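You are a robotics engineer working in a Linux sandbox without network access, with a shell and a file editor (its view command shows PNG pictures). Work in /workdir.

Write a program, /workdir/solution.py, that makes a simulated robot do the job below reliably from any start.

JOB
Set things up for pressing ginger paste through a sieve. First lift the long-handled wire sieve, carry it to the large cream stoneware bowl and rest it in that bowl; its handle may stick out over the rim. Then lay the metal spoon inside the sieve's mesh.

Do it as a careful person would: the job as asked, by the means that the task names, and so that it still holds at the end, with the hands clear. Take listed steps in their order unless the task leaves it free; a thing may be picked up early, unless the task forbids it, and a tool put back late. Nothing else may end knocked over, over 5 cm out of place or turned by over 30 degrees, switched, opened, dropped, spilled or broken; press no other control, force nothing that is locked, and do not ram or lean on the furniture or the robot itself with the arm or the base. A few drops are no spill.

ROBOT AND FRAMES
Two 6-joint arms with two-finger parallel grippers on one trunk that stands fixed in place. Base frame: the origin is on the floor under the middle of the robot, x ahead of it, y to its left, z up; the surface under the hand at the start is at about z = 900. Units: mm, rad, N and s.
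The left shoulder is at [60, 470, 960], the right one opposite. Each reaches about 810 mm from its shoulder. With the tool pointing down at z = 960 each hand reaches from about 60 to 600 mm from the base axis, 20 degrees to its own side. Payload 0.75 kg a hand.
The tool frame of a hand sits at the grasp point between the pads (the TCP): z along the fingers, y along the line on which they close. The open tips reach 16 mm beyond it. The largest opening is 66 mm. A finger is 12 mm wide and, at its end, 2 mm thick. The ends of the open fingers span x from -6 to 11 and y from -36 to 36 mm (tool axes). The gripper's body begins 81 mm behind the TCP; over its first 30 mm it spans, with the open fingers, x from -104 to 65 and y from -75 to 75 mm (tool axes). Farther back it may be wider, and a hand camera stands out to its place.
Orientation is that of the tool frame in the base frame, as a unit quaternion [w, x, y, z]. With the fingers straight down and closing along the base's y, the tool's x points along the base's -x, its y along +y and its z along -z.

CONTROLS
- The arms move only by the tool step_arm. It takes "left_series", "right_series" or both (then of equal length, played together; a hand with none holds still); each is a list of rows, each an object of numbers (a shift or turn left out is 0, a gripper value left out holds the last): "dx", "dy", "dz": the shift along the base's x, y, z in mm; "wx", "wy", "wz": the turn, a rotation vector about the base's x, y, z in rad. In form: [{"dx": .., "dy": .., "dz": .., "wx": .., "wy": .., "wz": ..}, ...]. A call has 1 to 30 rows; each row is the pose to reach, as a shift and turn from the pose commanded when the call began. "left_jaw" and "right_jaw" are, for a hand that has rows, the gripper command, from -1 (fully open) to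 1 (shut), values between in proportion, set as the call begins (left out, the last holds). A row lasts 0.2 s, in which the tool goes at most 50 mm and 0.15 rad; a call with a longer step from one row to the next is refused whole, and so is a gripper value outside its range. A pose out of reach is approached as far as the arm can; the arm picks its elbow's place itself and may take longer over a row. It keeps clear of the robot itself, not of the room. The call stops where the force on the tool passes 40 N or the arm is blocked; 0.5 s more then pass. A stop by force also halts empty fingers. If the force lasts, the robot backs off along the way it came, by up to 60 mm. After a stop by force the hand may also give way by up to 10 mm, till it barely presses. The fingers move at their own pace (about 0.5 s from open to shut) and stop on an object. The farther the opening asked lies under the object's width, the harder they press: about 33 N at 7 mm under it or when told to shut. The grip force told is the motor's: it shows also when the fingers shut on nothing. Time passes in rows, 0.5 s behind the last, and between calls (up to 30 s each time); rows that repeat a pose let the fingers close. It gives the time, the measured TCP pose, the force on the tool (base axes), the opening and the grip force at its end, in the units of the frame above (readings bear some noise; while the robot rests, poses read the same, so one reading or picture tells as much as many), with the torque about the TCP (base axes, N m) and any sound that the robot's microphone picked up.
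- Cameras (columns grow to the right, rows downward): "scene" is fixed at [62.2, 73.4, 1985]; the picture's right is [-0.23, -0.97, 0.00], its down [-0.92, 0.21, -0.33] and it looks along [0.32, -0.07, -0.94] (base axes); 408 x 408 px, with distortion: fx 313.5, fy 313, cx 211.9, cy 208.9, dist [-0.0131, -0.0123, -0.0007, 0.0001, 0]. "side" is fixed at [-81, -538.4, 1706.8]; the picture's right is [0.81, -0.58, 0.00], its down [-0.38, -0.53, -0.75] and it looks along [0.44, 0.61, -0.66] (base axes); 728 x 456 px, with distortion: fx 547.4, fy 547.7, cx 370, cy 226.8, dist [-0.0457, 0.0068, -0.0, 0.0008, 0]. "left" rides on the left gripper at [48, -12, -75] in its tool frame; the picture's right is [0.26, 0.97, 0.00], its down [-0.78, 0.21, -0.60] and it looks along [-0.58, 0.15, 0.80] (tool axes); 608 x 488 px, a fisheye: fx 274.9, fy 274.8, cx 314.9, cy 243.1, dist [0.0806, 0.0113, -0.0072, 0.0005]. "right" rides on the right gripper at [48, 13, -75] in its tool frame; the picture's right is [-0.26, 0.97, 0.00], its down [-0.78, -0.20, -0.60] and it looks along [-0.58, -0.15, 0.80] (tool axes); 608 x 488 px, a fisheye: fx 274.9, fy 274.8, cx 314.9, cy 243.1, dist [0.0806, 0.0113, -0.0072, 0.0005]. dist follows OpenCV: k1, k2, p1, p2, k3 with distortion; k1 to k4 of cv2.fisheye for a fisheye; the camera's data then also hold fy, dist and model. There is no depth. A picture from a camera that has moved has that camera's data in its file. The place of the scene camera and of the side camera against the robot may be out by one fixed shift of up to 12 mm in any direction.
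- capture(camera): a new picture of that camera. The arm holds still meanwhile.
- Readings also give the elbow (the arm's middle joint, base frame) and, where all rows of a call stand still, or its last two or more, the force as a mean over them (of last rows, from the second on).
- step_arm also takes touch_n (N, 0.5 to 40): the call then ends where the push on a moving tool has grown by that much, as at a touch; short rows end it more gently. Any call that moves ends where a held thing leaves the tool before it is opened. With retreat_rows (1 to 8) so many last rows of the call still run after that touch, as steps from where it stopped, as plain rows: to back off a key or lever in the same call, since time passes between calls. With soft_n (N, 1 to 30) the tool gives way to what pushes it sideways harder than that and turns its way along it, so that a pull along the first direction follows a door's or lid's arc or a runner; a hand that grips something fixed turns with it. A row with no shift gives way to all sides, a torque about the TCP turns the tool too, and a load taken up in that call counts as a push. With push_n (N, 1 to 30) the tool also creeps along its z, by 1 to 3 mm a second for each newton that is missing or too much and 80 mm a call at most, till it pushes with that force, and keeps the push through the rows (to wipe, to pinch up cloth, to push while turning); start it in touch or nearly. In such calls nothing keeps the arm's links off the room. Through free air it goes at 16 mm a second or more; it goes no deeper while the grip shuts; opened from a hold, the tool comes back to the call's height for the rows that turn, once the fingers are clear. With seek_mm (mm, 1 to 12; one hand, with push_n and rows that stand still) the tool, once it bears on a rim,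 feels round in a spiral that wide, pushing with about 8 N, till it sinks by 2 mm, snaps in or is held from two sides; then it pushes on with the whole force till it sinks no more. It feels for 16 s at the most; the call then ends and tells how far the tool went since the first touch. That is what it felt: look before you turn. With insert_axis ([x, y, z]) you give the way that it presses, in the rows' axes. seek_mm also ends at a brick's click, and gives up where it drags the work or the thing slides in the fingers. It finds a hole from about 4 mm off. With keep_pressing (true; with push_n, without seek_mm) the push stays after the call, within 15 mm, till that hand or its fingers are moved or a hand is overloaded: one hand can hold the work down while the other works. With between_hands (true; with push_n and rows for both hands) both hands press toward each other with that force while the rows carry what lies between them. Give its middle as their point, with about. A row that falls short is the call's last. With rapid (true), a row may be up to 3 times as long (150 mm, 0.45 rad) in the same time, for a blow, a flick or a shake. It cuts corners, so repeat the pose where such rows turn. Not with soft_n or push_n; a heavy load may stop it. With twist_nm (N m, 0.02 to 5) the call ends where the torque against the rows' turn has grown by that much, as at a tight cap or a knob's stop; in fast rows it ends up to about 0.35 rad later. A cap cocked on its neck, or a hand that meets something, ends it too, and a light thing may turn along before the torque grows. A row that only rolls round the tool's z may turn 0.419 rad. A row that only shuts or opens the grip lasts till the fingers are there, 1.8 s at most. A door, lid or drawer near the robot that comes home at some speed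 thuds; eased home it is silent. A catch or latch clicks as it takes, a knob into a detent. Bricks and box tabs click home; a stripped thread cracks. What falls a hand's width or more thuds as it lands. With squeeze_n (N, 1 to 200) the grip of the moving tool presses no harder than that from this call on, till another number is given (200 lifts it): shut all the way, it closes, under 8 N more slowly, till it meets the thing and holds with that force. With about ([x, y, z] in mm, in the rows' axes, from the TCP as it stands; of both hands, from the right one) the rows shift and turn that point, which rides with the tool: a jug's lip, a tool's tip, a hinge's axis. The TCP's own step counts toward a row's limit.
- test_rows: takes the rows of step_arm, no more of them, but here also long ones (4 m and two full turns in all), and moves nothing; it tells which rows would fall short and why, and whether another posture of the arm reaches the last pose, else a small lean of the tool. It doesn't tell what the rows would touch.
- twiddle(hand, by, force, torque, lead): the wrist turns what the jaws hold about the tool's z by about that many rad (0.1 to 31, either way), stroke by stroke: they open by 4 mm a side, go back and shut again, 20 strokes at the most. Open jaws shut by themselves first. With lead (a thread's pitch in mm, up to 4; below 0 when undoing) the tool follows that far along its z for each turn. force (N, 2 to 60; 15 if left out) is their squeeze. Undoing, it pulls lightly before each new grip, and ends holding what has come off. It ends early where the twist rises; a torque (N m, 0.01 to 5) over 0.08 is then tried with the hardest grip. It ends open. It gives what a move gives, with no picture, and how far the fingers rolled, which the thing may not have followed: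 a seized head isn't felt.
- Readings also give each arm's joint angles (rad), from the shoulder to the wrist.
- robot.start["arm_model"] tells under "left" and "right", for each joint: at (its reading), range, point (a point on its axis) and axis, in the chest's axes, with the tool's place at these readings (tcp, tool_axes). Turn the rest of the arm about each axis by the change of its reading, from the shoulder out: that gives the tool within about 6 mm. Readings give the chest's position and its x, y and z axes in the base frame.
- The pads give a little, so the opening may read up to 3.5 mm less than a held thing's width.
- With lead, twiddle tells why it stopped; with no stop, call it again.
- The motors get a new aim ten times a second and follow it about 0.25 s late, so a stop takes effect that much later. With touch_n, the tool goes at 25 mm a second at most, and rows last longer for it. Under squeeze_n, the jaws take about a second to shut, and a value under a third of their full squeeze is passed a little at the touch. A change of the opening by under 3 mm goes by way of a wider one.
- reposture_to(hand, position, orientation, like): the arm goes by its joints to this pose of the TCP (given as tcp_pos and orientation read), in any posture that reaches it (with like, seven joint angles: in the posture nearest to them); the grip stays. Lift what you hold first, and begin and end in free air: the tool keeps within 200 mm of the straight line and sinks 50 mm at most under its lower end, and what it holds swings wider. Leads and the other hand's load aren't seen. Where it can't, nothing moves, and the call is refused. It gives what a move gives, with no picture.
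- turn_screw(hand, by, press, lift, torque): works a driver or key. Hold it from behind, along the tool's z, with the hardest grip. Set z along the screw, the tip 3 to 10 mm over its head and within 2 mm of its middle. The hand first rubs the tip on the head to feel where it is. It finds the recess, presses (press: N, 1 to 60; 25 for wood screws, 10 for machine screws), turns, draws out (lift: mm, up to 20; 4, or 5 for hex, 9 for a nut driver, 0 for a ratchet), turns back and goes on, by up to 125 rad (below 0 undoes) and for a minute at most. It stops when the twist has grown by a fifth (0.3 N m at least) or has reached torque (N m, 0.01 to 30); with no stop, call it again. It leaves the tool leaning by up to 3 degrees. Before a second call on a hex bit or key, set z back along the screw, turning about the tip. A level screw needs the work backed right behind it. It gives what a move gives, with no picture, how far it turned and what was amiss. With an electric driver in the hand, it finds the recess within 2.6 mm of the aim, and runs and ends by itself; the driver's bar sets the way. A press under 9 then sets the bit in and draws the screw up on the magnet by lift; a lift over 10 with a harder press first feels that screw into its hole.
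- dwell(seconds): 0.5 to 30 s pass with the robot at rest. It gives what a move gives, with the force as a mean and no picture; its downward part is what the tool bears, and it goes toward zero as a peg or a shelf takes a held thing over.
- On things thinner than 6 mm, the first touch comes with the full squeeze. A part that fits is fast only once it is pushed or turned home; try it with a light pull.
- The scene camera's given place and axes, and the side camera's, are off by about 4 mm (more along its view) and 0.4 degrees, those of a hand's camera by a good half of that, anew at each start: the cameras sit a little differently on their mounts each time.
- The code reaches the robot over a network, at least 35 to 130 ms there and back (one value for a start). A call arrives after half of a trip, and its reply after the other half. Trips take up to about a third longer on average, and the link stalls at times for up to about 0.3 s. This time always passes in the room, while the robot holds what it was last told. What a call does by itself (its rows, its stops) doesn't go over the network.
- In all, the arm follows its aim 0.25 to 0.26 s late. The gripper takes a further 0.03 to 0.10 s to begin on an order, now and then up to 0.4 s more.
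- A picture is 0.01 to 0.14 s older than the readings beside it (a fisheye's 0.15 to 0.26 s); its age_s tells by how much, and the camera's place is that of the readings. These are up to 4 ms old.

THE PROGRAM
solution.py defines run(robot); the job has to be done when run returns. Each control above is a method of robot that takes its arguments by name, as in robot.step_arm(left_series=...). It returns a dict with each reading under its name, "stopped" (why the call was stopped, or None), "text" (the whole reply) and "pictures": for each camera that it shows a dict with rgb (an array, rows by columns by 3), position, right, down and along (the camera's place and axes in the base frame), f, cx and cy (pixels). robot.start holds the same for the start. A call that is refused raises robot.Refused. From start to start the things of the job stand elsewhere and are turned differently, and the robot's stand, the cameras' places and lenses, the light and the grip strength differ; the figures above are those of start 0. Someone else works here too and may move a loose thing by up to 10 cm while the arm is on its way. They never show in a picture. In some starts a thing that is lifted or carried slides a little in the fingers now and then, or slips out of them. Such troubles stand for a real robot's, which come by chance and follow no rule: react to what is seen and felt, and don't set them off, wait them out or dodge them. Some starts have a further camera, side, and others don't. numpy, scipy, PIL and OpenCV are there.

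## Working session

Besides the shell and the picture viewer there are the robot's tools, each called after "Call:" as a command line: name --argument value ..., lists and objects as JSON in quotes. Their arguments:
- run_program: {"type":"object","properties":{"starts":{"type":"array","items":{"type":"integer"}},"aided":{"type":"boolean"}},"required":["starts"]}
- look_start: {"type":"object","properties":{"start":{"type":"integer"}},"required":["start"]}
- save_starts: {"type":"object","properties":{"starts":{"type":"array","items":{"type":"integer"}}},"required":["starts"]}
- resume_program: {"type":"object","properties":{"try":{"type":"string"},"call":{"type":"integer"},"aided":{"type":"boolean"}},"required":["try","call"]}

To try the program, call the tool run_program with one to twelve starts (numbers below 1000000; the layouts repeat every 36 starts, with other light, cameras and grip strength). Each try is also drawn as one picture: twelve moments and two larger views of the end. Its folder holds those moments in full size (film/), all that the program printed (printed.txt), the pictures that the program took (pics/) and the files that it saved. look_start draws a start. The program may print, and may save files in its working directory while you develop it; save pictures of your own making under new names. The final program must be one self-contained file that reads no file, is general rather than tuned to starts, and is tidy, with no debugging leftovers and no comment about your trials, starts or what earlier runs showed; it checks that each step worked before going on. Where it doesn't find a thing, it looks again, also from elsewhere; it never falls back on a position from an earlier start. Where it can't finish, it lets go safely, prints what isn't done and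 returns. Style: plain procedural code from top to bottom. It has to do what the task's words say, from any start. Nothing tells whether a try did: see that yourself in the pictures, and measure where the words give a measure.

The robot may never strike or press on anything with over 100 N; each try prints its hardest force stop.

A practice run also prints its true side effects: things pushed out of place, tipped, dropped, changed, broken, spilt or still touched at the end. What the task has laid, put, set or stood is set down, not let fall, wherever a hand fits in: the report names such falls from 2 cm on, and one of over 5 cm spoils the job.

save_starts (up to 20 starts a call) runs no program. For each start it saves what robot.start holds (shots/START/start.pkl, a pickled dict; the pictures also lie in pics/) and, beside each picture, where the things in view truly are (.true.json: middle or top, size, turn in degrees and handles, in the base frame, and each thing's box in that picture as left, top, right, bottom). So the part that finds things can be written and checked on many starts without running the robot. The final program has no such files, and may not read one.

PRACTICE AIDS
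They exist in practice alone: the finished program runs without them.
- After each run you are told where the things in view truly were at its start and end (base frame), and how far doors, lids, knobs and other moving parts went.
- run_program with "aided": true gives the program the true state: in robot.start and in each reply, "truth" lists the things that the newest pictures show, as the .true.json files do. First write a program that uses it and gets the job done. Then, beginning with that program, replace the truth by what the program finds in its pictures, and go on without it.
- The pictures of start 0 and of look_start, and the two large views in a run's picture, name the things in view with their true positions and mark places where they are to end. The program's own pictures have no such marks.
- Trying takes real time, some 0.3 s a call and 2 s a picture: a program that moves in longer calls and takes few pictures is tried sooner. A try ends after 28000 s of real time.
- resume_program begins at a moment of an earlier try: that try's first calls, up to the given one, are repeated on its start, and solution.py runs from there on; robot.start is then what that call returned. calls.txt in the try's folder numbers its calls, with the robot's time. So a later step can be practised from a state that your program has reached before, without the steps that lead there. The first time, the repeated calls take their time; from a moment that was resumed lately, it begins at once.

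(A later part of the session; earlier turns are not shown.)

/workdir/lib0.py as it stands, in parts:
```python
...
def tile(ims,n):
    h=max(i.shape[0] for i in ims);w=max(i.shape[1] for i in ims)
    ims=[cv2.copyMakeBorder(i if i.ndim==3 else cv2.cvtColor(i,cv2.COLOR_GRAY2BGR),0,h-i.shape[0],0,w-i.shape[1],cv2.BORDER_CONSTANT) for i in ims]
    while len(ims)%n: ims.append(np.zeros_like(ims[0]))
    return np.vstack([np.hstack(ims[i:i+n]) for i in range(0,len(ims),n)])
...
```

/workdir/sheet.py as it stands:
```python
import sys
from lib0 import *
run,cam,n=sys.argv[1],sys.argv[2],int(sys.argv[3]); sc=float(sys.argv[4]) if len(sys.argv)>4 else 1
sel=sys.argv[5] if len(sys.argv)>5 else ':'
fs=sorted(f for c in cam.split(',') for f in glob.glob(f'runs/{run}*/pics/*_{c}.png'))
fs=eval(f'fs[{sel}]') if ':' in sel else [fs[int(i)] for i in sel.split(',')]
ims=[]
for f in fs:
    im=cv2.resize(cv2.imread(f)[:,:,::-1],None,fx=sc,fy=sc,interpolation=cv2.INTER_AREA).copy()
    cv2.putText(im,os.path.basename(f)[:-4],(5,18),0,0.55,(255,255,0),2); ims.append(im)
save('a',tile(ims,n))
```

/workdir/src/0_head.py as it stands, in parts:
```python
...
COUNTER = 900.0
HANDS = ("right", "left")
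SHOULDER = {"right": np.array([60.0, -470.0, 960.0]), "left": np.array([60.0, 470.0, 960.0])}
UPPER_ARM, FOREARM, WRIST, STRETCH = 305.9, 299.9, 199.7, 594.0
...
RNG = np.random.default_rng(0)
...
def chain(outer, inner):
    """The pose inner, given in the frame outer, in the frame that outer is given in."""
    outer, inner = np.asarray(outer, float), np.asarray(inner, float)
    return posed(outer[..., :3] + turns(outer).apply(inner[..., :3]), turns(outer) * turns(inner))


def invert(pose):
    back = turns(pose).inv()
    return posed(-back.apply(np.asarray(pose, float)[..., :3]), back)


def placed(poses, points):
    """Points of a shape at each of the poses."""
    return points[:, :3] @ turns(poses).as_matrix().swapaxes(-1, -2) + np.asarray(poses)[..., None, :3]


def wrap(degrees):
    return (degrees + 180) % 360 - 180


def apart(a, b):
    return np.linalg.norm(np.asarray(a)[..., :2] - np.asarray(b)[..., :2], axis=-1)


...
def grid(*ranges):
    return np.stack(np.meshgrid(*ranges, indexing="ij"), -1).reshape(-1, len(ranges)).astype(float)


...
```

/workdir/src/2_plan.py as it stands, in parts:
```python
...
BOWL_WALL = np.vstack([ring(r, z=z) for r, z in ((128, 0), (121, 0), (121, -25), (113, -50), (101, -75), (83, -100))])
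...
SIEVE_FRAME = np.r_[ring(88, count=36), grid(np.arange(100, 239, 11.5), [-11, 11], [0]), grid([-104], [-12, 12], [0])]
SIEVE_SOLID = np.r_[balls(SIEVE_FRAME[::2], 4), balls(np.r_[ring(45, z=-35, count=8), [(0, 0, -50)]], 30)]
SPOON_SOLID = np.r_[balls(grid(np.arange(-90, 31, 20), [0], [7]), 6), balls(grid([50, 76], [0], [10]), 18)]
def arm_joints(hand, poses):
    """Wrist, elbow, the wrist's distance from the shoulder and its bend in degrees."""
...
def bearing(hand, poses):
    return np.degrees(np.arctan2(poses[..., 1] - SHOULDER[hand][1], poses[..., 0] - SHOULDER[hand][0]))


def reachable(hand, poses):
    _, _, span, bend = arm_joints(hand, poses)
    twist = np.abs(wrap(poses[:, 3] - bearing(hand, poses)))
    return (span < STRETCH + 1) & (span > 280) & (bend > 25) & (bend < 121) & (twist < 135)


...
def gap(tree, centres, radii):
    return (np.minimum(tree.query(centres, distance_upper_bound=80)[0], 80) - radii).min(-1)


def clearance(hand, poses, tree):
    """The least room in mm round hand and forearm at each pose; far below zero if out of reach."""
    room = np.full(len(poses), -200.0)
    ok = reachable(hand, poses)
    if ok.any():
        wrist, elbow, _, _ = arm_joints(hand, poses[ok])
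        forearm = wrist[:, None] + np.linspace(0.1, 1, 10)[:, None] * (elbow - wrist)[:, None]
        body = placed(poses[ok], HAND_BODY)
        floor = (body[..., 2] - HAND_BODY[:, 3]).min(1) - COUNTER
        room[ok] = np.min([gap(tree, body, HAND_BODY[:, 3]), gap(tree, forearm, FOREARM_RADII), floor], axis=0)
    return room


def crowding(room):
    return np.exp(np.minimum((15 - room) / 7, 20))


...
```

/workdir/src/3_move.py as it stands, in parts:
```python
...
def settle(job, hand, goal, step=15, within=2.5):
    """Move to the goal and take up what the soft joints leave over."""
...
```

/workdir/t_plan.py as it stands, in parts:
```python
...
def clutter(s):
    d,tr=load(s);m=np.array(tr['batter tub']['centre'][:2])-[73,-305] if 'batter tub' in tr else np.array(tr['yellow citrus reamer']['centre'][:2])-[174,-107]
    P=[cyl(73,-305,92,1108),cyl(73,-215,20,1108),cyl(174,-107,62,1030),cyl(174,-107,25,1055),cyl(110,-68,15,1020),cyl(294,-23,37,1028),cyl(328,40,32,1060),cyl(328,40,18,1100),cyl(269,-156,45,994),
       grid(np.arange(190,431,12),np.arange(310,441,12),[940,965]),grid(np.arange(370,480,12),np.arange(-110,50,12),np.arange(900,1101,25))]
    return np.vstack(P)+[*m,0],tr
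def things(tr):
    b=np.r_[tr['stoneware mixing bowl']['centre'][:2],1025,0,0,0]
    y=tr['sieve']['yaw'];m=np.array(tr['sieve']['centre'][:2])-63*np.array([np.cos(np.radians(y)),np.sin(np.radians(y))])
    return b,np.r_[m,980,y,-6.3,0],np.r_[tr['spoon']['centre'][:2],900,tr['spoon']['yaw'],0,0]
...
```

```bash
cd /workdir && grep -v "^stopped\|route room" runs/009_start2/printed.txt | cut -c1-175 | head -90
```

```text
=== s 15 mis 0 tilt 22 step spoon [ 569. -116.  900.   63.    0.    0.] 0 room 33
  zs [928.1 927.6 922.6 921.3 919.3 916.8 914.7 914.4 914.5] [10.9, 3.9, 14.7]
shut t 75.1 [574.5 -96.9 913.8  63.3  23.   -0.3] F [11.6  7.8 13.3] w 3.5 32.8 None []
up t 76.7 [ 570.5 -108.2  936.6   62.7   19.7    1.4] F [-12.6  -7.2  -8.2] w 3.5 32.4 None []
   TRUE spoon [562.0, -125.0, 933.0] [189.0, 39.0, 18.0] 63.0 19 [912.0, 953.0] [[551.0, -149.0, 934.0]]
RES 15 0 22 step w 3.5 tilt 19 ft [912.0, 953.0] z 913.8
=== s -45 mis 0 tilt 30 step spoon [ 475. -134.  900.   39.    0.    0.] 0 room 31
  zs [935.  931.5 928.4 925.7 922.7 920.2 916.7 913.8 913.8 913.6] [-0.8, -0.4, 14.3]
shut t 107.4 [ 441.  -155.4  913.3   38.8   32.     0.4] F [-1.6  1.3 11.5] w 9.0 32.5 None []
up t 109.0 [ 436.3 -168.6  935.2   39.1   26.1   -0.3] F [-1.4  1.7 -9.8] w 9.0 32.8 None []
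   TRUE spoon [464.0, -141.0, 929.0] [189.0, 39.0, 18.0] 41.0 3 [916.0, 943.0] [[444.0, -158.0, 930.0]]
RES -45 0 30 step w 9.0 tilt 3 ft [916.0, 943.0] z 913.3
=== s -45 mis 0 tilt 30 back spoon [ 474. -133.  900.   37.    0.    0.] 4 room 31
  zs [943.9 941.4 938.2 935.6 932.  928.6 925.7 922.7 919.9 916.3 913.6 913.3 913.3] [0.5, -1.3, 17.5]
 back t 135.7 [ 441.5 -161.5  913.4   36.6   32.4    0.4] F [-1.7 -2.9  0.4] w 40.2 0.0 None []
shut t 137.9 [ 440.8 -162.   913.6   37.    31.9    0.5] F [-4.3 -3.6  1.4] w 9.8 32.9 None []
up t 139.5 [ 434.9 -163.3  944.8   37.3   27.3   -0.3] F [ 0.3 -1.1 -9.8] w 9.8 33.3 None []
   TRUE spoon [467.0, -134.0, 938.0] [189.0, 39.0, 18.0] 38.0 4 [923.0, 952.0] [[446.0, -150.0, 939.0]]
RES -45 0 30 back w 9.8 tilt 4 ft [923.0, 952.0] z 913.6
=== s -45 mis 0 tilt 30 touch spoon [ 475. -132.  900.   36.    0.    0.] 4 room 31
 touch t 156.0 [ 438.3 -158.   913.6   36.    32.1    0.3] F [-0.8 -1.1 -2.9] w 39.4 0.0 stopped in row 10 (right hand): the force on the tool changed by as much as was asked;
shut t 157.8 [ 436.8 -159.2  913.8   36.2   31.3   -0.1] F [-2.5 -2.8 -0.4] w 9.8 32.7 None []
up t 159.4 [ 436.4 -158.2  948.8   35.9   27.7    0.3] F [ -0.5   0.3 -10.6] w 9.8 32.6 None []
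   TRUE spoon [469.0, -128.0, 942.0] [189.0, 39.0, 18.0] 38.0 4 [928.0, 957.0] [[448.0, -144.0, 943.0]]
RES -45 0 30 touch w 9.8 tilt 4 ft [928.0, 957.0] z 913.8
=== s -70 mis 0 tilt 35 back spoon [ 478. -133.  900.   36.    0.    0.] 4 room -200
=== s -20 mis 0 tilt 10 back spoon [ 478. -133.  900.   36.    0.    0.] 4 room 19
  zs [937.7 933.7 931.  927.4 925.4 920.7 917.8 915.3 915.2 915.1] [5.8, 4.5, 18.8]
 back t 187.9 [ 464.9 -143.1  915.4   36.    11.1   -0.1] F [-13.7 -10.   -1.6] w 39.8 0.0 None []
shut t 189.7 [ 465.1 -143.2  915.2   36.    11.1   -0.1] F [-10.2  -8.2   0.2] w 7.4 33.0 None []
up t 191.3 [ 460.4 -147.1  941.2   35.9    7.3   -0.4] F [ 0.7 -1.3 -8.5] w 7.4 32.9 None []
   TRUE spoon [470.0, -134.0, 934.0] [189.0, 39.0, 18.0] 36.0 9 [916.0, 952.0] [[449.0, -150.0, 935.0]]
RES -20 0 10 back w 7.4 tilt 9 ft [916.0, 952.0] z 915.2
=== s 0 mis 25 tilt 30 back spoon [ 466. -143.  900.   39.    0.    0.] 4 room -1
=== s -45 mis -25 tilt 30 back spoon [ 466. -143.  900.   39.    0.    0.] 4 room 31
  zs [928.2 924.6 920.9 917.3 916.4 916.3] [-1.3, 1.6, 14.0]
 back t 211.3 [ 432.1 -169.7  916.3   14.8   30.4   -0.4] F [-3.2 -4.1 -0.3] w 40.2 0.1 None []
shut t 213.1 [ 432.6 -172.3  916.    14.2   30.    -0.5] F [-3.2 -5.6  0.8] w 1.6 32.7 None []
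up t 214.7 [ 428.3 -170.9  947.2   14.8   27.8   -1.1] F [  0.2   0.3 -11.1] w 1.6 32.9 None []
   TRUE spoon [468.0, -149.0, 941.0] [189.0, 39.0, 18.0] 26.0 92 [917.0, 965.0] [[444.0, -161.0, 942.0]]
RES -45 -25 30 back w 1.6 tilt 92 ft [917.0, 965.0] z 916.0
=== s 15 mis 0 tilt 44 back spoon [ 466. -117.  900.   50.    0.    0.] 14 room -200
=== s 15 mis 30 tilt 40 touch spoon [ 466. -117.  900.   50.    0.    0.] 14 room 25
 touch t 237.7 [ 478.4 -105.5  914.7   80.3   41.2   -1.1] F [-3.9 -1.9 -2.1] w 39.4 0.1 stopped in row 11 (right hand): the force on the tool changed by as much as was asked;
shut t 239.7 [ 476.8 -105.6  914.4   80.7   40.9   -1.1] F [-2.6 -1.8 -0.5] w 3.9 32.5 None []
up t 241.3 [ 475.  -106.5  947.1   79.1   38.6    1.8] F [ -1.9   0.  -10.4] w 1.6 32.9 None []
   TRUE spoon [481.0, -125.0, 948.0] [189.0, 39.0, 18.0] 78.0 90 [920.0, 977.0] [[476.0, -151.0, 946.0]]
RES 15 30 40 touch w 1.6 tilt 90 ft [920.0, 977.0] z 914.4
=== s -70 mis 0 tilt 10 touch spoon [ 485. -147.  900.   27.    0.    0.] 14 room 35
 touch t 263.0 [ 419.1 -180.4  915.7   27.     9.6    0.1] F [-7.7 -5.  -2.1] w 40.2 0.1 stopped in row 5 (right hand): the force on the tool changed by as much as was asked; 
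shut t 264.8 [ 418.6 -181.9  916.6   27.2    9.2   -0.1] F [-9.  -6.8 -0.1] w 1.6 33.0 None []
up t 266.4 [ 422.  -179.4  948.4   27.1    8.    -0.7] F [ 0.9 -0.8 -8.9] w 1.6 32.8 None []
   TRUE spoon [480.0, -133.0, 943.0] [189.0, 39.0, 18.0] 29.0 87 [919.0, 968.0] [[457.0, -146.0, 942.0]]
RES -70 0 10 touch w 1.6 tilt 87 ft [919.0, 968.0] z 916.6
=== s 63 mis 0 tilt 30 back spoon [ 490. -137.  900.   32.    0.    0.] 14 room 31
  zs [936.3 932.8 930.1 927.2 925.  921.3 918.  915.5 913.8 913.6 913.7] [0.0, 0.9, 13.6]
 back t 294.3 [ 545.3 -102.1  914.    32.2   31.4    0.1] F [-8.1 -7.3  0.3] w 63.6 0.0 None []
shut t 296.1 [ 544.9 -102.4  914.    32.    31.2    0.2] F [-5.4 -3.7  4.5] w 35.9 32.7 None []
up t 297.7 [ 541.1 -105.4  935.7   32.2   27.1   -0.4] F [-2.8 -2.  -8.6] w 35.9 33.1 None []
   TRUE spoon [485.0, -140.0, 936.0] [189.0, 39.0, 18.0] 33.0 16 [915.0, 956.0] [[463.0, -154.0, 937.0]]
RES 63 0 30 back w 35.9 tilt 16 ft [915.0, 956.0] z 914.0
=== s 63 mis 40 tilt 30 back spoon [ 503. -162.  900.   11.    0.    0.] 17 room -23
```

```bash
cd /workdir
python - <<'E'
s=open('/workdir/src/2_plan.py').read()
s=s.replace("(bend > 25)","(bend > 17)")
s=s.replace('''        wrist, elbow, _, _ = arm_joints(hand, poses[ok])''','''        wrist, elbow, _, _ = arm_joints(hand, poses[ok])''')
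s+='''

def stance_cost(hand, poses, tree):
    """Low where the hand has room and the arm some reach to spare."""
    spare = STRETCH - arm_joints(hand, poses)[2]
    twist = wrap(poses[:, 3] - bearing(hand, poses))
    return crowding(clearance(hand, poses, tree)) + crowding(spare + 8) / 2 + (twist / 130) ** 4


def grips_of(name):
    """Poses of a hand in the frame of the thing that it holds, and how much each is disliked."""
    if name == "sieve":
        grips = np.r_[grid([116], [0], [0], [180], np.arange(-20, 39, 3), [0]),
                      grid([122], [0], [0], [0], np.arange(0, 49, 6), [0])]
        return grips, (grips[:, 3] == 0) + (grips[:, 4] / 50) ** 2
    grips = grid([-70, -50, -30, -10, 10, 22, 60], [0], [16], [0, 180], np.r_[-8:33:8, 36:51:4], [0])
    return grips, ((grips[:, 0] + 30) / 55) ** 2 + (grips[:, 4] / 50) ** 2


def rests_of(job, name):
    """Poses in which the thing lies at its goal, and how much each is disliked."""
    if name == "sieve":
        yaw, pitch = grid(np.arange(-180, 180, 5), [12, 15.5, 19]).T
        rests = chain(np.c_[np.tile(job["bowl"][:3], (len(yaw), 1)), yaw, 0 * yaw, 0 * yaw], [123, 0, 6, 0, 0, 0])
        rests[:, 4] = pitch
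        return chain(rests, [-116, 0, 0, 0, 0, 0]), ((pitch - 17) / 4) ** 2
    side, slope = grid(np.arange(-180, 180, 10), [12, 20, 28, 36]).T
    on_rim = np.c_[86 * np.cos(np.radians(side)), 86 * np.sin(np.radians(side)), 0 * side, side + 180, -slope, 0 * side]
    rests = chain(job["sieve"], chain(on_rim, np.c_[96 - 1.75 * slope, np.zeros((len(side), 5))]))
    rests[:, 5] = 0
    room = gap(cKDTree(placed(job["bowl"], BOWL_WALL)), placed(rests, SPOON_SOLID), SPOON_SOLID[:, 3])
    return rests, ((slope - 28) / 14) ** 2 + (side / 130) ** 2 + crowding(room + 16)


def on_counter(name, x, y, yaw):
    z, pitch = (80, -6.3) if name == "sieve" else (0, 0)
    return np.stack(np.broadcast_arrays(x, y, COUNTER + z, yaw, pitch, 0), -1).astype(float)


def surroundings(job, *names):
    """A search tree of the clutter, the bowl and the named things."""
    shapes = {"sieve": SIEVE_FRAME, "spoon": SPOON_SOLID}
    parts = [placed(job[name], shapes[name]) for name in names]
    return cKDTree(np.vstack([job["clutter"], placed(job["bowl"], BOWL_WALL), *parts]))


def pair_costs(hand, things, grips, tree):
    """The stance cost of each grip (columns) on each pose of a thing (rows)."""
    poses = chain(np.repeat(things, len(grips), 0), np.tile(grips, (len(things), 1)))
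    return stance_cost(hand, poses, tree).reshape(len(things), len(grips))


def spare_places(job, name, count):
    """Random clear poses on the counter, among the places where the three things first stood."""
    x, y = (RNG.dirichlet([0.6] * len(job["ground"]), count) @ job["ground"]).T
    places = on_counter(name, x, y, RNG.uniform(-180, 180, count))
    solid = SIEVE_SOLID if name == "sieve" else SPOON_SOLID
    tree = surroundings(job, "spoon" if name == "sieve" else "sieve")
    places = places[gap(tree, placed(places, solid), solid[:, 3]) > 22]
    if name == "spoon":
        ends = placed(places, solid)[:, [0, -1], 0]
        places = places[ends.min(1) > job["ground"][:, 0].min() - 35]
    return places


def plan_move(job, name):
    """The best way on: hand, its pose on the lying thing, and where to regrip (None: straight to the goal)."""
    tree = surroundings(job, "sieve") if name == "spoon" else surroundings(job)
    grips, dislike = grips_of(name)
    rests, rest_cost = rests_of(job, name)
    skews = np.arange(-40, 41, 10) if name == "spoon" else np.zeros(1)
    picks, finish, options = {}, {}, []
    for hand in HANDS:
        tried = np.repeat(grips, len(skews), 0)
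        tried[:, 3] += np.tile(skews, len(grips))
        cost = pair_costs(hand, job[name][None], tried, tree).reshape(len(grips), -1) + (skews / 22) ** 2
        picks[hand] = cost.min(1) + dislike, tried.reshape(len(grips), -1, 6)[np.arange(len(grips)), cost.argmin(1)]
        finish[hand] = (pair_costs(hand, rests, grips, tree) + rest_cost[:, None]).min(0)
        total = picks[hand][0] + finish[hand]
        options.append((total.min(), hand, picks[hand][1][total.argmin()], None))
    if min(option[0] for option in options) > 4:
        places = spare_places(job, name, 900)
        onward = np.full(len(places), np.inf)
        for hand in HANDS:
            good = np.argsort(finish[hand] + dislike)[:24]
            cost = pair_costs(hand, places, grips[good], tree) + (finish[hand] + dislike)[good]
            onward = np.minimum(onward, cost.min(1))
        order = np.argsort(onward)[:60]
        for hand in HANDS:
            good = np.argsort(picks[hand][0])[:40]
            total = pair_costs(hand, places[order], grips[good], tree) + picks[hand][0][good] + onward[order, None] + 2
            place, grip = np.unravel_index(total.argmin(), total.shape)
            options.append((total.min(), hand, picks[hand][1][good[grip]], places[order[place]]))
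    return min(options, key=lambda option: option[0])


def plan_rest(job, name, hand, grip):
    """The cost and the pose of the best way to lay the held thing at its goal."""
    tree = surroundings(job, "sieve") if name == "spoon" else surroundings(job)
    rests, rest_cost = rests_of(job, name)
    cost = stance_cost(hand, chain(rests, grip), tree) + rest_cost
    return cost.min(), rests[cost.argmin()]
'''
open('/workdir/src/2_plan.py','w').write(s)
E
cat > t_plan2.py <<'E'
from t_plan import *
from multiprocessing import Pool
def one(s):
    C,tr=clutter(s);b,sv,sp=things(tr);t0=time.time()
    job=dict(clutter=C,bowl=b,sieve=sv,spoon=sp);out=['%2d D=%.0f'%(s,apart(b,SHOULDER['right']))]
    job['ground']=np.array([chain(sv,[-60,0,0,0,0,0])[:2],chain(sv,[150,0,0,0,0,0])[:2],b[:2],sp[:2]])
    for name in('sieve','spoon'):
        for k in range(3):
            c,hand,g,via=plan_move(job,name)
            tree=surroundings(job,'sieve') if name=='spoon' else surroundings(job)
            room=clearance(hand,chain(job[name],g)[None],tree)[0]
            G=g.copy();G[3]=np.round(G[3]/180)*180
            if via is None:
                _,rest=plan_rest(job,name,hand,G);h=chain(rest,G)
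                out.append('   %s %.1f %s s%.0f y%.0f t%.0f room %.0f -> rest %s hand %s room %.0f'%(name,c,hand,g[0],g[3],g[4],room,(chain(invert(job['sieve']),rest) if name=='spoon' else rest)[3:5],h[2:],clearance(hand,h[None],tree)[0]))
                job[name]=rest
                if name=='sieve': job[name][2]=995.5;job[name][4]=15.4
                break
            out.append('   %s %.1f %s s%.0f y%.0f t%.0f room %.0f -> VIA %s'%(name,c,hand,g[0],g[3],g[4],room,via[[0,1,3]]));job[name]=via
    out[0]+=' %.1fs'%(time.time()-t0)
    return '\n'.join(out)
for l in Pool(2).map(one,eval(sys.argv[1])): print(l)
E
OMP_NUM_THREADS=1 python t_plan2.py "range(36)"
```

```text
 0 D=685 2.5s
   sieve 1.0 right s116 y180 t31 room 31 -> rest [-115.   16.] hand [1031.   65.   16.   -0.] room 24
   spoon 3.6 right s-50 y0 t24 room 32 -> VIA [366. -42. 116.]
   spoon 1.0 left s-50 y180 t24 room 28 -> rest [180. -28.] hand [1032. -115.   67.    0.] room 32
 1 D=638 1.1s
   sieve 0.7 right s116 y180 t19 room 37 -> rest [-120.   16.] hand [1031.   60.    3.   -0.] room 25
   spoon 3.5 right s-30 y170 t40 room 28 -> rest [-40. -20.] hand [990.  22.  48.   0.] room 20
 2 D=707 2.6s
   sieve 1.3 right s116 y180 t34 room 31 -> rest [-125.   16.] hand [1031.   55.   18.    0.] room 24
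   spoon 12.9 right s10 y0 t24 room 29 -> VIA [ 407. -140.  -92.]
   spoon 4.6 left s-30 y10 t32 room 10 -> rest [150. -28.] hand [1016.   19.   -9.    0.] room 24
 3 D=871 1.4s
   sieve 2.7 right s116 y180 t7 room 37 -> VIA [454. -15. 176.]
   sieve 0.5 left s116 y180 t7 room 38 -> rest [160.  15.] hand [1031.  -20.   -9.   -0.] room 25
   spoon 1.1 left s-50 y0 t36 room 29 -> rest [-180.  -28.] hand [1032.  -20.   -7.    0.] room 35
 4 D=661 1.1s
   sieve 0.8 right s116 y180 t25 room 37 -> rest [-120.   16.] hand [1031.   60.    9.    0.] room 25
   spoon 3.2 right s-30 y180 t36 room 29 -> rest [ 10. -28.] hand [985.  69.  49.  -0.] room 27
 5 D=638 1.1s
   sieve 0.7 right s116 y180 t19 room 37 -> rest [-120.   16.] hand [1031.   60.    3.   -0.] room 25
   spoon 2.9 right s-30 y190 t32 room 30 -> rest [-20. -28.] hand [986.  42.  45.  -0.] room 29
 6 D=626 1.3s
   sieve 0.6 right s116 y180 t16 room 37 -> rest [-130.   16.] hand [1031.   50.    0.   -0.] room 25
   spoon 4.5 right s-30 y-30 t48 room 17 -> rest [180. -20.] hand [1013.   50.   13.    0.] room 24
 7 D=657 1.8s
   sieve 0.8 right s116 y180 t25 room 37 -> rest [-115.   16.] hand [1031.   65.    9.   -0.] room 25
   spoon 4.8 right s-50 y160 t44 room 24 -> rest [-10. -28.] hand [989.  56.  57.  -0.] room 26
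 8 D=685 2.4s
   sieve 0.9 right s116 y180 t31 room 36 -> rest [-115.   16.] hand [1031.   65.   16.   -0.] room 24
   spoon 5.6 right s-30 y-20 t32 room 21 -> VIA [378. -65. 104.]
   spoon 1.2 left s-50 y180 t32 room 28 -> rest [180. -28.] hand [1032. -115.   75.    0.] room 30
 9 D=596 0.9s
   sieve 0.5 right s116 y180 t10 room 37 -> rest [-125.   16.] hand [1031.   55.   -6.   -0.] room 25
   spoon 2.2 right s-30 y190 t24 room 26 -> rest [ 70. -28.] hand [996. 118.  46.   0.] room 25
10 D=725 2.4s
   sieve 1.9 right s116 y180 t37 room 23 -> rest [-120.   16.] hand [1031.   60.   22.    0.] room 24
   spoon 4.8 right s22 y-10 t32 room 26 -> VIA [380. -43. 103.]
   spoon 0.8 left s-30 y180 t24 room 25 -> rest [-170.  -28.] hand [1018. -108.   67.    0.] room 35
11 D=679 1.5s
   sieve 0.9 right s116 y180 t31 room 36 -> rest [-120.   16.] hand [1031.   60.   16.    0.] room 24
   spoon 4.2 right s-70 y0 t48 room 17 -> rest [180. -12.] hand [1030.   60.   21.    0.] room 30
12 D=684 1.6s
   sieve 0.9 right s116 y180 t31 room 36 -> rest [-120.   16.] hand [1031.   60.   16.    0.] room 24
   spoon 4.6 right s-30 y190 t44 room 24 -> rest [ -0. -28.] hand [985.  60.  57.   0.] room 18
13 D=659 1.1s
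   sieve 0.8 right s116 y180 t25 room 37 -> rest [-115.   16.] hand [1031.   65.    9.   -0.] room 25
   spoon 3.7 right s-30 y190 t36 room 29 -> rest [-20. -28.] hand [986.  47.  49.   0.] room 24
14 D=707 1.4s
   sieve 1.3 right s116 y180 t34 room 31 -> rest [-125.   16.] hand [1031.   55.   18.    0.] room 24
   spoon 485165202.7 left s-70 y-40 t48 room -200 -> rest [150. -28.] hand [1042.   19.    7.    0.] room 37
15 D=714 1.6s
   sieve 1.5 right s116 y180 t37 room 23 -> rest [-120.   16.] hand [1031.   60.   22.    0.] room 24
   spoon 22.4 left s10 y170 t44 room 0 -> rest [-40. -12.] hand [994.  21.  44.  -0.] room -0
16 D=638 1.6s
   sieve 0.7 right s116 y180 t19 room 37 -> rest [-120.   16.] hand [1031.   60.    3.   -0.] room 25
   spoon 5.3 right s-30 y-30 t44 room 19 -> rest [180. -12.] hand [1012.   60.   17.    0.] room 30
17 D=596 1.0s
   sieve 0.5 right s116 y180 t10 room 37 -> rest [-125.   16.] hand [1031.   55.   -6.   -0.] room 25
   spoon 2.2 right s-30 y170 t24 room 32 -> rest [ 70. -28.] hand [996. 118.  46.   0.] room 25
18 D=717 2.3s
   sieve 1.5 right s116 y180 t37 room 23 -> rest [-120.   16.] hand [1031.   60.   22.    0.] room 24
   spoon 5.7 right s-50 y0 t24 room 32 -> VIA [409. -49. 121.]
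   spoon 1.6 left s-50 y180 t32 room 20 -> rest [180. -28.] hand [1032. -120.   75.    0.] room 30
19 D=730 1.0s
   sieve 2.4 right s116 y180 t37 room 23 -> rest [-115.   16.] hand [1031.   65.   22.    0.] room 24
   spoon 2.4 left s-10 y10 t36 room 18 -> rest [160. -28.] hand [1004.   41.   -6.    0.] room 25
20 D=638 1.5s
   sieve 0.7 right s116 y180 t19 room 37 -> rest [-120.   16.] hand [1031.   60.    3.   -0.] room 25
   spoon 4.0 right s-30 y160 t40 room 28 -> rest [-40. -20.] hand [990.  22.  48.   0.] room 20
21 D=596 0.9s
   sieve 0.5 right s116 y180 t10 room 37 -> rest [-125.   16.] hand [1031.   55.   -6.   -0.] room 25
   spoon 2.1 right s-30 y190 t24 room 31 -> rest [ 70. -28.] hand [996. 118.  46.   0.] room 25
22 D=725 2.5s
   sieve 1.9 right s116 y180 t37 room 23 -> rest [-120.   16.] hand [1031.   60.   22.    0.] room 24
   spoon 16.3 right s60 y220 t48 room 11 -> VIA [369. -75. -95.]
   spoon 1.8 left s10 y0 t32 room 20 -> rest [150. -28.] hand [990.  24.  -9.   0.] room 33
23 D=611 1.1s
   sieve 0.6 right s116 y180 t13 room 37 -> rest [-120.   16.] hand [1031.   60.   -3.    0.] room 25
   spoon 1.8 right s-50 y0 t40 room 28 -> rest [-180.  -20.] hand [1025.   60.    5.    0.] room 29
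24 D=725 2.4s
   sieve 1.9 right s116 y180 t37 room 23 -> rest [-120.   16.] hand [1031.   60.   22.    0.] room 24
   spoon 4.0 right s-10 y0 t16 room 20 -> VIA [381. -61. 101.]
   spoon 1.0 left s-30 y180 t32 room 30 -> rest [-160.  -28.] hand [1017.  -96.   74.    0.] room 24
25 D=647 1.1s
   sieve 0.7 right s116 y180 t22 room 37 -> rest [-120.   16.] hand [1031.   60.    6.    0.] room 25
   spoon 2.9 right s-70 y0 t48 room 17 -> rest [-180.  -20.] hand [1037.   60.   13.    0.] room 34
26 D=674 1.4s
   sieve 0.9 right s116 y180 t28 room 37 -> rest [-125.   16.] hand [1031.   55.   12.   -0.] room 24
   spoon 4.0 right s-70 y0 t48 room 17 -> rest [180. -12.] hand [1030.   55.   21.    0.] room 30
27 D=638 1.5s
   sieve 0.7 right s116 y180 t19 room 37 -> rest [-120.   16.] hand [1031.   60.    3.   -0.] room 25
   spoon 4.2 right s-10 y-10 t48 room 17 -> rest [180. -12.] hand [1003.   60.   21.    0.] room 23
28 D=793 1.8s
   sieve 2.7 right s116 y180 t1 room 38 -> VIA [437. -25. 174.]
   sieve 0.5 left s116 y180 t7 room 38 -> rest [145.  16.] hand [1031.  -35.   -9.   -0.] room 25
   spoon 14.2 left s10 y40 t36 room -0 -> rest [180. -28.] hand [991. -35.  -7.   0.] room 38
29 D=702 1.5s
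   sieve 1.2 right s116 y180 t34 room 31 -> rest [-120.   16.] hand [1031.   60.   18.    0.] room 24
   spoon 5.5 left s-70 y-30 t44 room 15 -> rest [150. -28.] hand [1042.   24.    3.    0.] room 38
30 D=627 1.2s
   sieve 0.6 right s116 y180 t16 room 37 -> rest [-120.   16.] hand [1031.   60.    0.   -0.] room 25
   spoon 2.8 right s-30 y180 t24 room 32 -> rest [ 50. -36.] hand [994. 103.  49.   0.] room 22
31 D=638 1.5s
   sieve 0.7 right s116 y180 t19 room 37 -> rest [-120.   16.] hand [1031.   60.    3.   -0.] room 25
   spoon 5.1 right s-30 y150 t40 room 27 -> rest [-40. -20.] hand [990.  22.  48.   0.] room 20
32 D=691 2.4s
   sieve 1.0 right s116 y180 t31 room 36 -> rest [-115.   16.] hand [1031.   65.   16.   -0.] room 24
   spoon 3.9 right s-30 y180 t24 room 32 -> VIA [363. -67. 118.]
   spoon 0.8 left s-30 y180 t24 room 28 -> rest [180. -28.] hand [1018. -115.   67.    0.] room 37
33 D=713 2.4s
   sieve 1.5 right s116 y180 t37 room 23 -> rest [-115.   16.] hand [1031.   65.   22.    0.] room 24
   spoon 3.5 right s-30 y180 t24 room 32 -> VIA [389. -83. -63.]
   spoon 0.9 left s-30 y0 t16 room 30 -> rest [150. -28.] hand [1016.   29.  -25.    0.] room 26
34 D=629 1.2s
   sieve 0.6 right s116 y180 t19 room 37 -> rest [-120.   16.] hand [1031.   60.    3.   -0.] room 25
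   spoon 2.5 right s-30 y180 t24 room 32 -> rest [ 50. -36.] hand [994. 103.  49.   0.] room 22
35 D=806 1.4s
   sieve 2.7 right s116 y180 t1 room 38 -> VIA [ 414.    3. -171.]
   sieve 0.6 left s116 y180 t7 room 38 -> rest [150.  16.] hand [1031.  -30.   -9.    0.] room 25
   spoon 1.2 left s-50 y-10 t32 room 30 -> rest [-180.  -28.] hand [1032.  -30.  -11.    0.] room 35
```

```bash
cd /workdir && cat > t_plan3.py <<'E'
from t_plan import *
from multiprocessing import Pool
def one(s):
    C,tr=clutter(s);b,sv,sp=things(tr);t0=time.time()
    job=dict(clutter=C,bowl=b,sieve=sv,spoon=sp);out=['%2d D=%.0f'%(s,apart(b,SHOULDER['right']))]
    job['ground']=np.array([chain(sv,[-60,0,0,0,0,0])[:2],chain(sv,[150,0,0,0,0,0])[:2],b[:2],sp[:2]])
    grips,dis=grips_of('sieve');tree=surroundings(job)
    pk=pair_costs('right',sv[None],grips,tree)[0]+dis
    rests,rc=rests_of(job,'sieve')
    fin=(pair_costs('right',rests,grips,tree)+rc[:,None]+pk).min(1)
    for yaw in(-90,-105,-120,-135,-150,-165,180,150):
        m=abs(wrap(rests[:,3]-yaw))<1
        job['sieve']=rests[m][1]
        c,hand,g,via=plan_move(job,'spoon')
        out.append('   yaw %d sieve cost %.1f spoon %.1f %s %s %s'%(yaw,min(99,fin[m].min()),min(c,99),hand,g[[0,3,4]],None if via is None else via[[0,1,3]]))
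    return '\n'.join(out)
for l in Pool(2).map(one,eval(sys.argv[1])): print(l)
E
OMP_NUM_THREADS=1 python t_plan3.py "[2,14,15,22,29,18,8,11]"
```

```text
 2 D=707
   yaw -90 sieve cost 99.0 spoon 13.9 right [10.  0. 24.] [ 405. -180.  109.]
   yaw -105 sieve cost 1.7 spoon 14.4 right [-10.   0.  16.] [ 408. -222.  -83.]
   yaw -120 sieve cost 1.3 spoon 12.8 right [10.  0. 24.] [ 426. -117.  -74.]
   yaw -135 sieve cost 1.5 spoon 13.5 right [10.  0. 24.] [ 404. -127.  -91.]
   yaw -150 sieve cost 3.3 spoon 7.0 right [-10.   0.  16.] [ 410. -148.  -62.]
   yaw -165 sieve cost 99.0 spoon 6.8 right [-10.   0.  16.] [ 426. -138.  -67.]
   yaw 180 sieve cost 99.0 spoon 5.5 right [-10.   0.  16.] [ 412. -156.  -65.]
   yaw 150 sieve cost 99.0 spoon 5.9 right [-10.   0.  16.] [ 420. -139.  -56.]
14 D=707
   yaw -90 sieve cost 99.0 spoon 18.2 right [-10.  30.  44.] [ 404. -193.  -86.]
   yaw -105 sieve cost 1.7 spoon 39.4 right [10. 30. 44.] [ 405. -242.  121.]
   yaw -120 sieve cost 1.3 spoon 14.5 right [-10.  10.  44.] [ 413. -235. -100.]
   yaw -135 sieve cost 1.5 spoon 14.3 right [-30.  20.  40.] [ 412. -232.  -96.]
   yaw -150 sieve cost 3.3 spoon 8.7 right [-10.  10.  44.] [ 412. -145.  -62.]
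   yaw -165 sieve cost 99.0 spoon 6.1 right [-70.  20.  48.] None
   yaw 180 sieve cost 99.0 spoon 5.4 right [-70.  20.  48.] None
   yaw 150 sieve cost 99.0 spoon 5.0 right [-50.  20.  48.] None
15 D=714
   yaw -90 sieve cost 99.0 spoon 22.6 left [ 10. 170.  44.] None
   yaw -105 sieve cost 1.7 spoon 22.4 left [ 10. 170.  44.] None
   yaw -120 sieve cost 1.5 spoon 22.4 left [ 10. 170.  44.] None
   yaw -135 sieve cost 1.8 spoon 22.3 left [ 10. 170.  44.] None
   yaw -150 sieve cost 99.0 spoon 22.3 left [ 10. 170.  44.] None
   yaw -165 sieve cost 99.0 spoon 22.3 left [ 10. 170.  44.] None
   yaw 180 sieve cost 99.0 spoon 22.3 left [ 10. 170.  44.] None
   yaw 150 sieve cost 99.0 spoon 22.3 left [ 10. 170.  44.] None
22 D=725
   yaw -90 sieve cost 99.0 spoon 13.0 left [ 22. 160.  44.] [ 371. -105.  123.]
   yaw -105 sieve cost 2.6 spoon 17.1 left [ 60. 160.  32.] None
   yaw -120 sieve cost 1.9 spoon 14.5 right [ 60. 220.  48.] [ 352. -106.  -92.]
   yaw -135 sieve cost 3.2 spoon 13.4 right [ 60. 220.  48.] [ 357.  -85. -100.]
   yaw -150 sieve cost 99.0 spoon 13.3 right [ 60. 220.  48.] [ 365.  -94. -103.]
   yaw -165 sieve cost 99.0 spoon 13.3 right [ 60. 220.  48.] [ 363.  -71. -103.]
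   yaw 180 sieve cost 99.0 spoon 13.0 right [ 60. 220.  48.] [353. -69. -94.]
   yaw 150 sieve cost 99.0 spoon 13.4 right [ 60. 220.  48.] [ 364. -102. -104.]
29 D=702
   yaw -90 sieve cost 3.3 spoon 16.4 right [60. 10. 44.] [ 416. -217.  129.]
   yaw -105 sieve cost 1.4 spoon 5.2 right [-50.   0.  24.] [424. -62.  97.]
   yaw -120 sieve cost 1.2 spoon 4.9 right [-50.   0.  24.] [402. -49. 115.]
   yaw -135 sieve cost 1.5 spoon 5.4 left [-70. -30.  44.] None
   yaw -150 sieve cost 3.8 spoon 4.8 right [-50.   0.  24.] [402. -53. 108.]
   yaw -165 sieve cost 99.0 spoon 4.6 right [-70.   0.  48.] None
   yaw 180 sieve cost 99.0 spoon 4.1 right [-30.   0.  24.] [ 411. -134.  -66.]
   yaw 150 sieve cost 99.0 spoon 3.8 right [-50.   0.  44.] None
18 D=717
   yaw -90 sieve cost 99.0 spoon 15.6 right [10. 10. 32.] [ 409. -174.  124.]
   yaw -105 sieve cost 2.1 spoon 12.7 left [-70. -40.  44.] None
   yaw -120 sieve cost 1.5 spoon 4.8 right [-50.   0.  24.] [404. -49. 115.]
   yaw -135 sieve cost 2.0 spoon 6.1 left [-70. -30.  44.] None
   yaw -150 sieve cost 99.0 spoon 4.5 right [-50.   0.  24.] [403. -53. 108.]
   yaw -165 sieve cost 99.0 spoon 4.4 right [-50.   0.  24.] [ 407. -142.  -63.]
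   yaw 180 sieve cost 99.0 spoon 4.1 right [-30.   0.  24.] [ 416. -133.  -66.]
   yaw 150 sieve cost 99.0 spoon 4.3 right [-30.   0.  24.] [ 415. -136.  -61.]
 8 D=685
   yaw -90 sieve cost 1.5 spoon 6.1 right [-70. -30.  48.] None
   yaw -105 sieve cost 1.0 spoon 5.9 right [-30. -20.  32.] [397. -84. 104.]
   yaw -120 sieve cost 0.9 spoon 5.3 right [-30. -20.  32.] [368. -60. 113.]
   yaw -135 sieve cost 1.1 spoon 4.9 right [-30. -20.  32.] [361. -63. 102.]
   yaw -150 sieve cost 2.0 spoon 5.0 right [-30. -20.  32.] [354. -77. 108.]
   yaw -165 sieve cost 99.0 spoon 5.3 right [-10. -20.  32.] [ 363. -138.  -60.]
   yaw 180 sieve cost 99.0 spoon 5.1 right [-30. -20.  32.] [ 382. -145.  -58.]
   yaw 150 sieve cost 99.0 spoon 4.9 right [-30. -20.  44.] None
11 D=679
   yaw -90 sieve cost 1.5 spoon 4.9 right [-70.  20.  48.] None
   yaw -105 sieve cost 1.0 spoon 5.1 right [-70.  20.  48.] None
   yaw -120 sieve cost 0.9 spoon 4.3 right [-70.   0.  48.] None
   yaw -135 sieve cost 1.0 spoon 4.3 right [-70.   0.  48.] None
   yaw -150 sieve cost 1.4 spoon 4.1 right [-70.   0.  44.] None
   yaw -165 sieve cost 99.0 spoon 3.6 right [-70.   0.  48.] None
   yaw 180 sieve cost 99.0 spoon 3.5 right [-70.   0.  44.] None
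   yaw 150 sieve cost 99.0 spoon 2.9 right [-50.   0.  40.] None
```

```bash
cd /workdir && ls runs/009_start2/pics | grep right.png | tr '\n' ' '; python sheet.py 009 right 5 0.55 "12:37"
```

```text
057_right.png 077_right.png 086_right.png 109_right.png 116_right.png 140_right.png 147_right.png 157_right.png 165_right.png 166_right.png 188_right.png 194_right.png 195_right.png 212_right.png 219_right.png 220_right.png 233_right.png 240_right.png 250_right.png 257_right.png 279_right.png 286_right.png 
```

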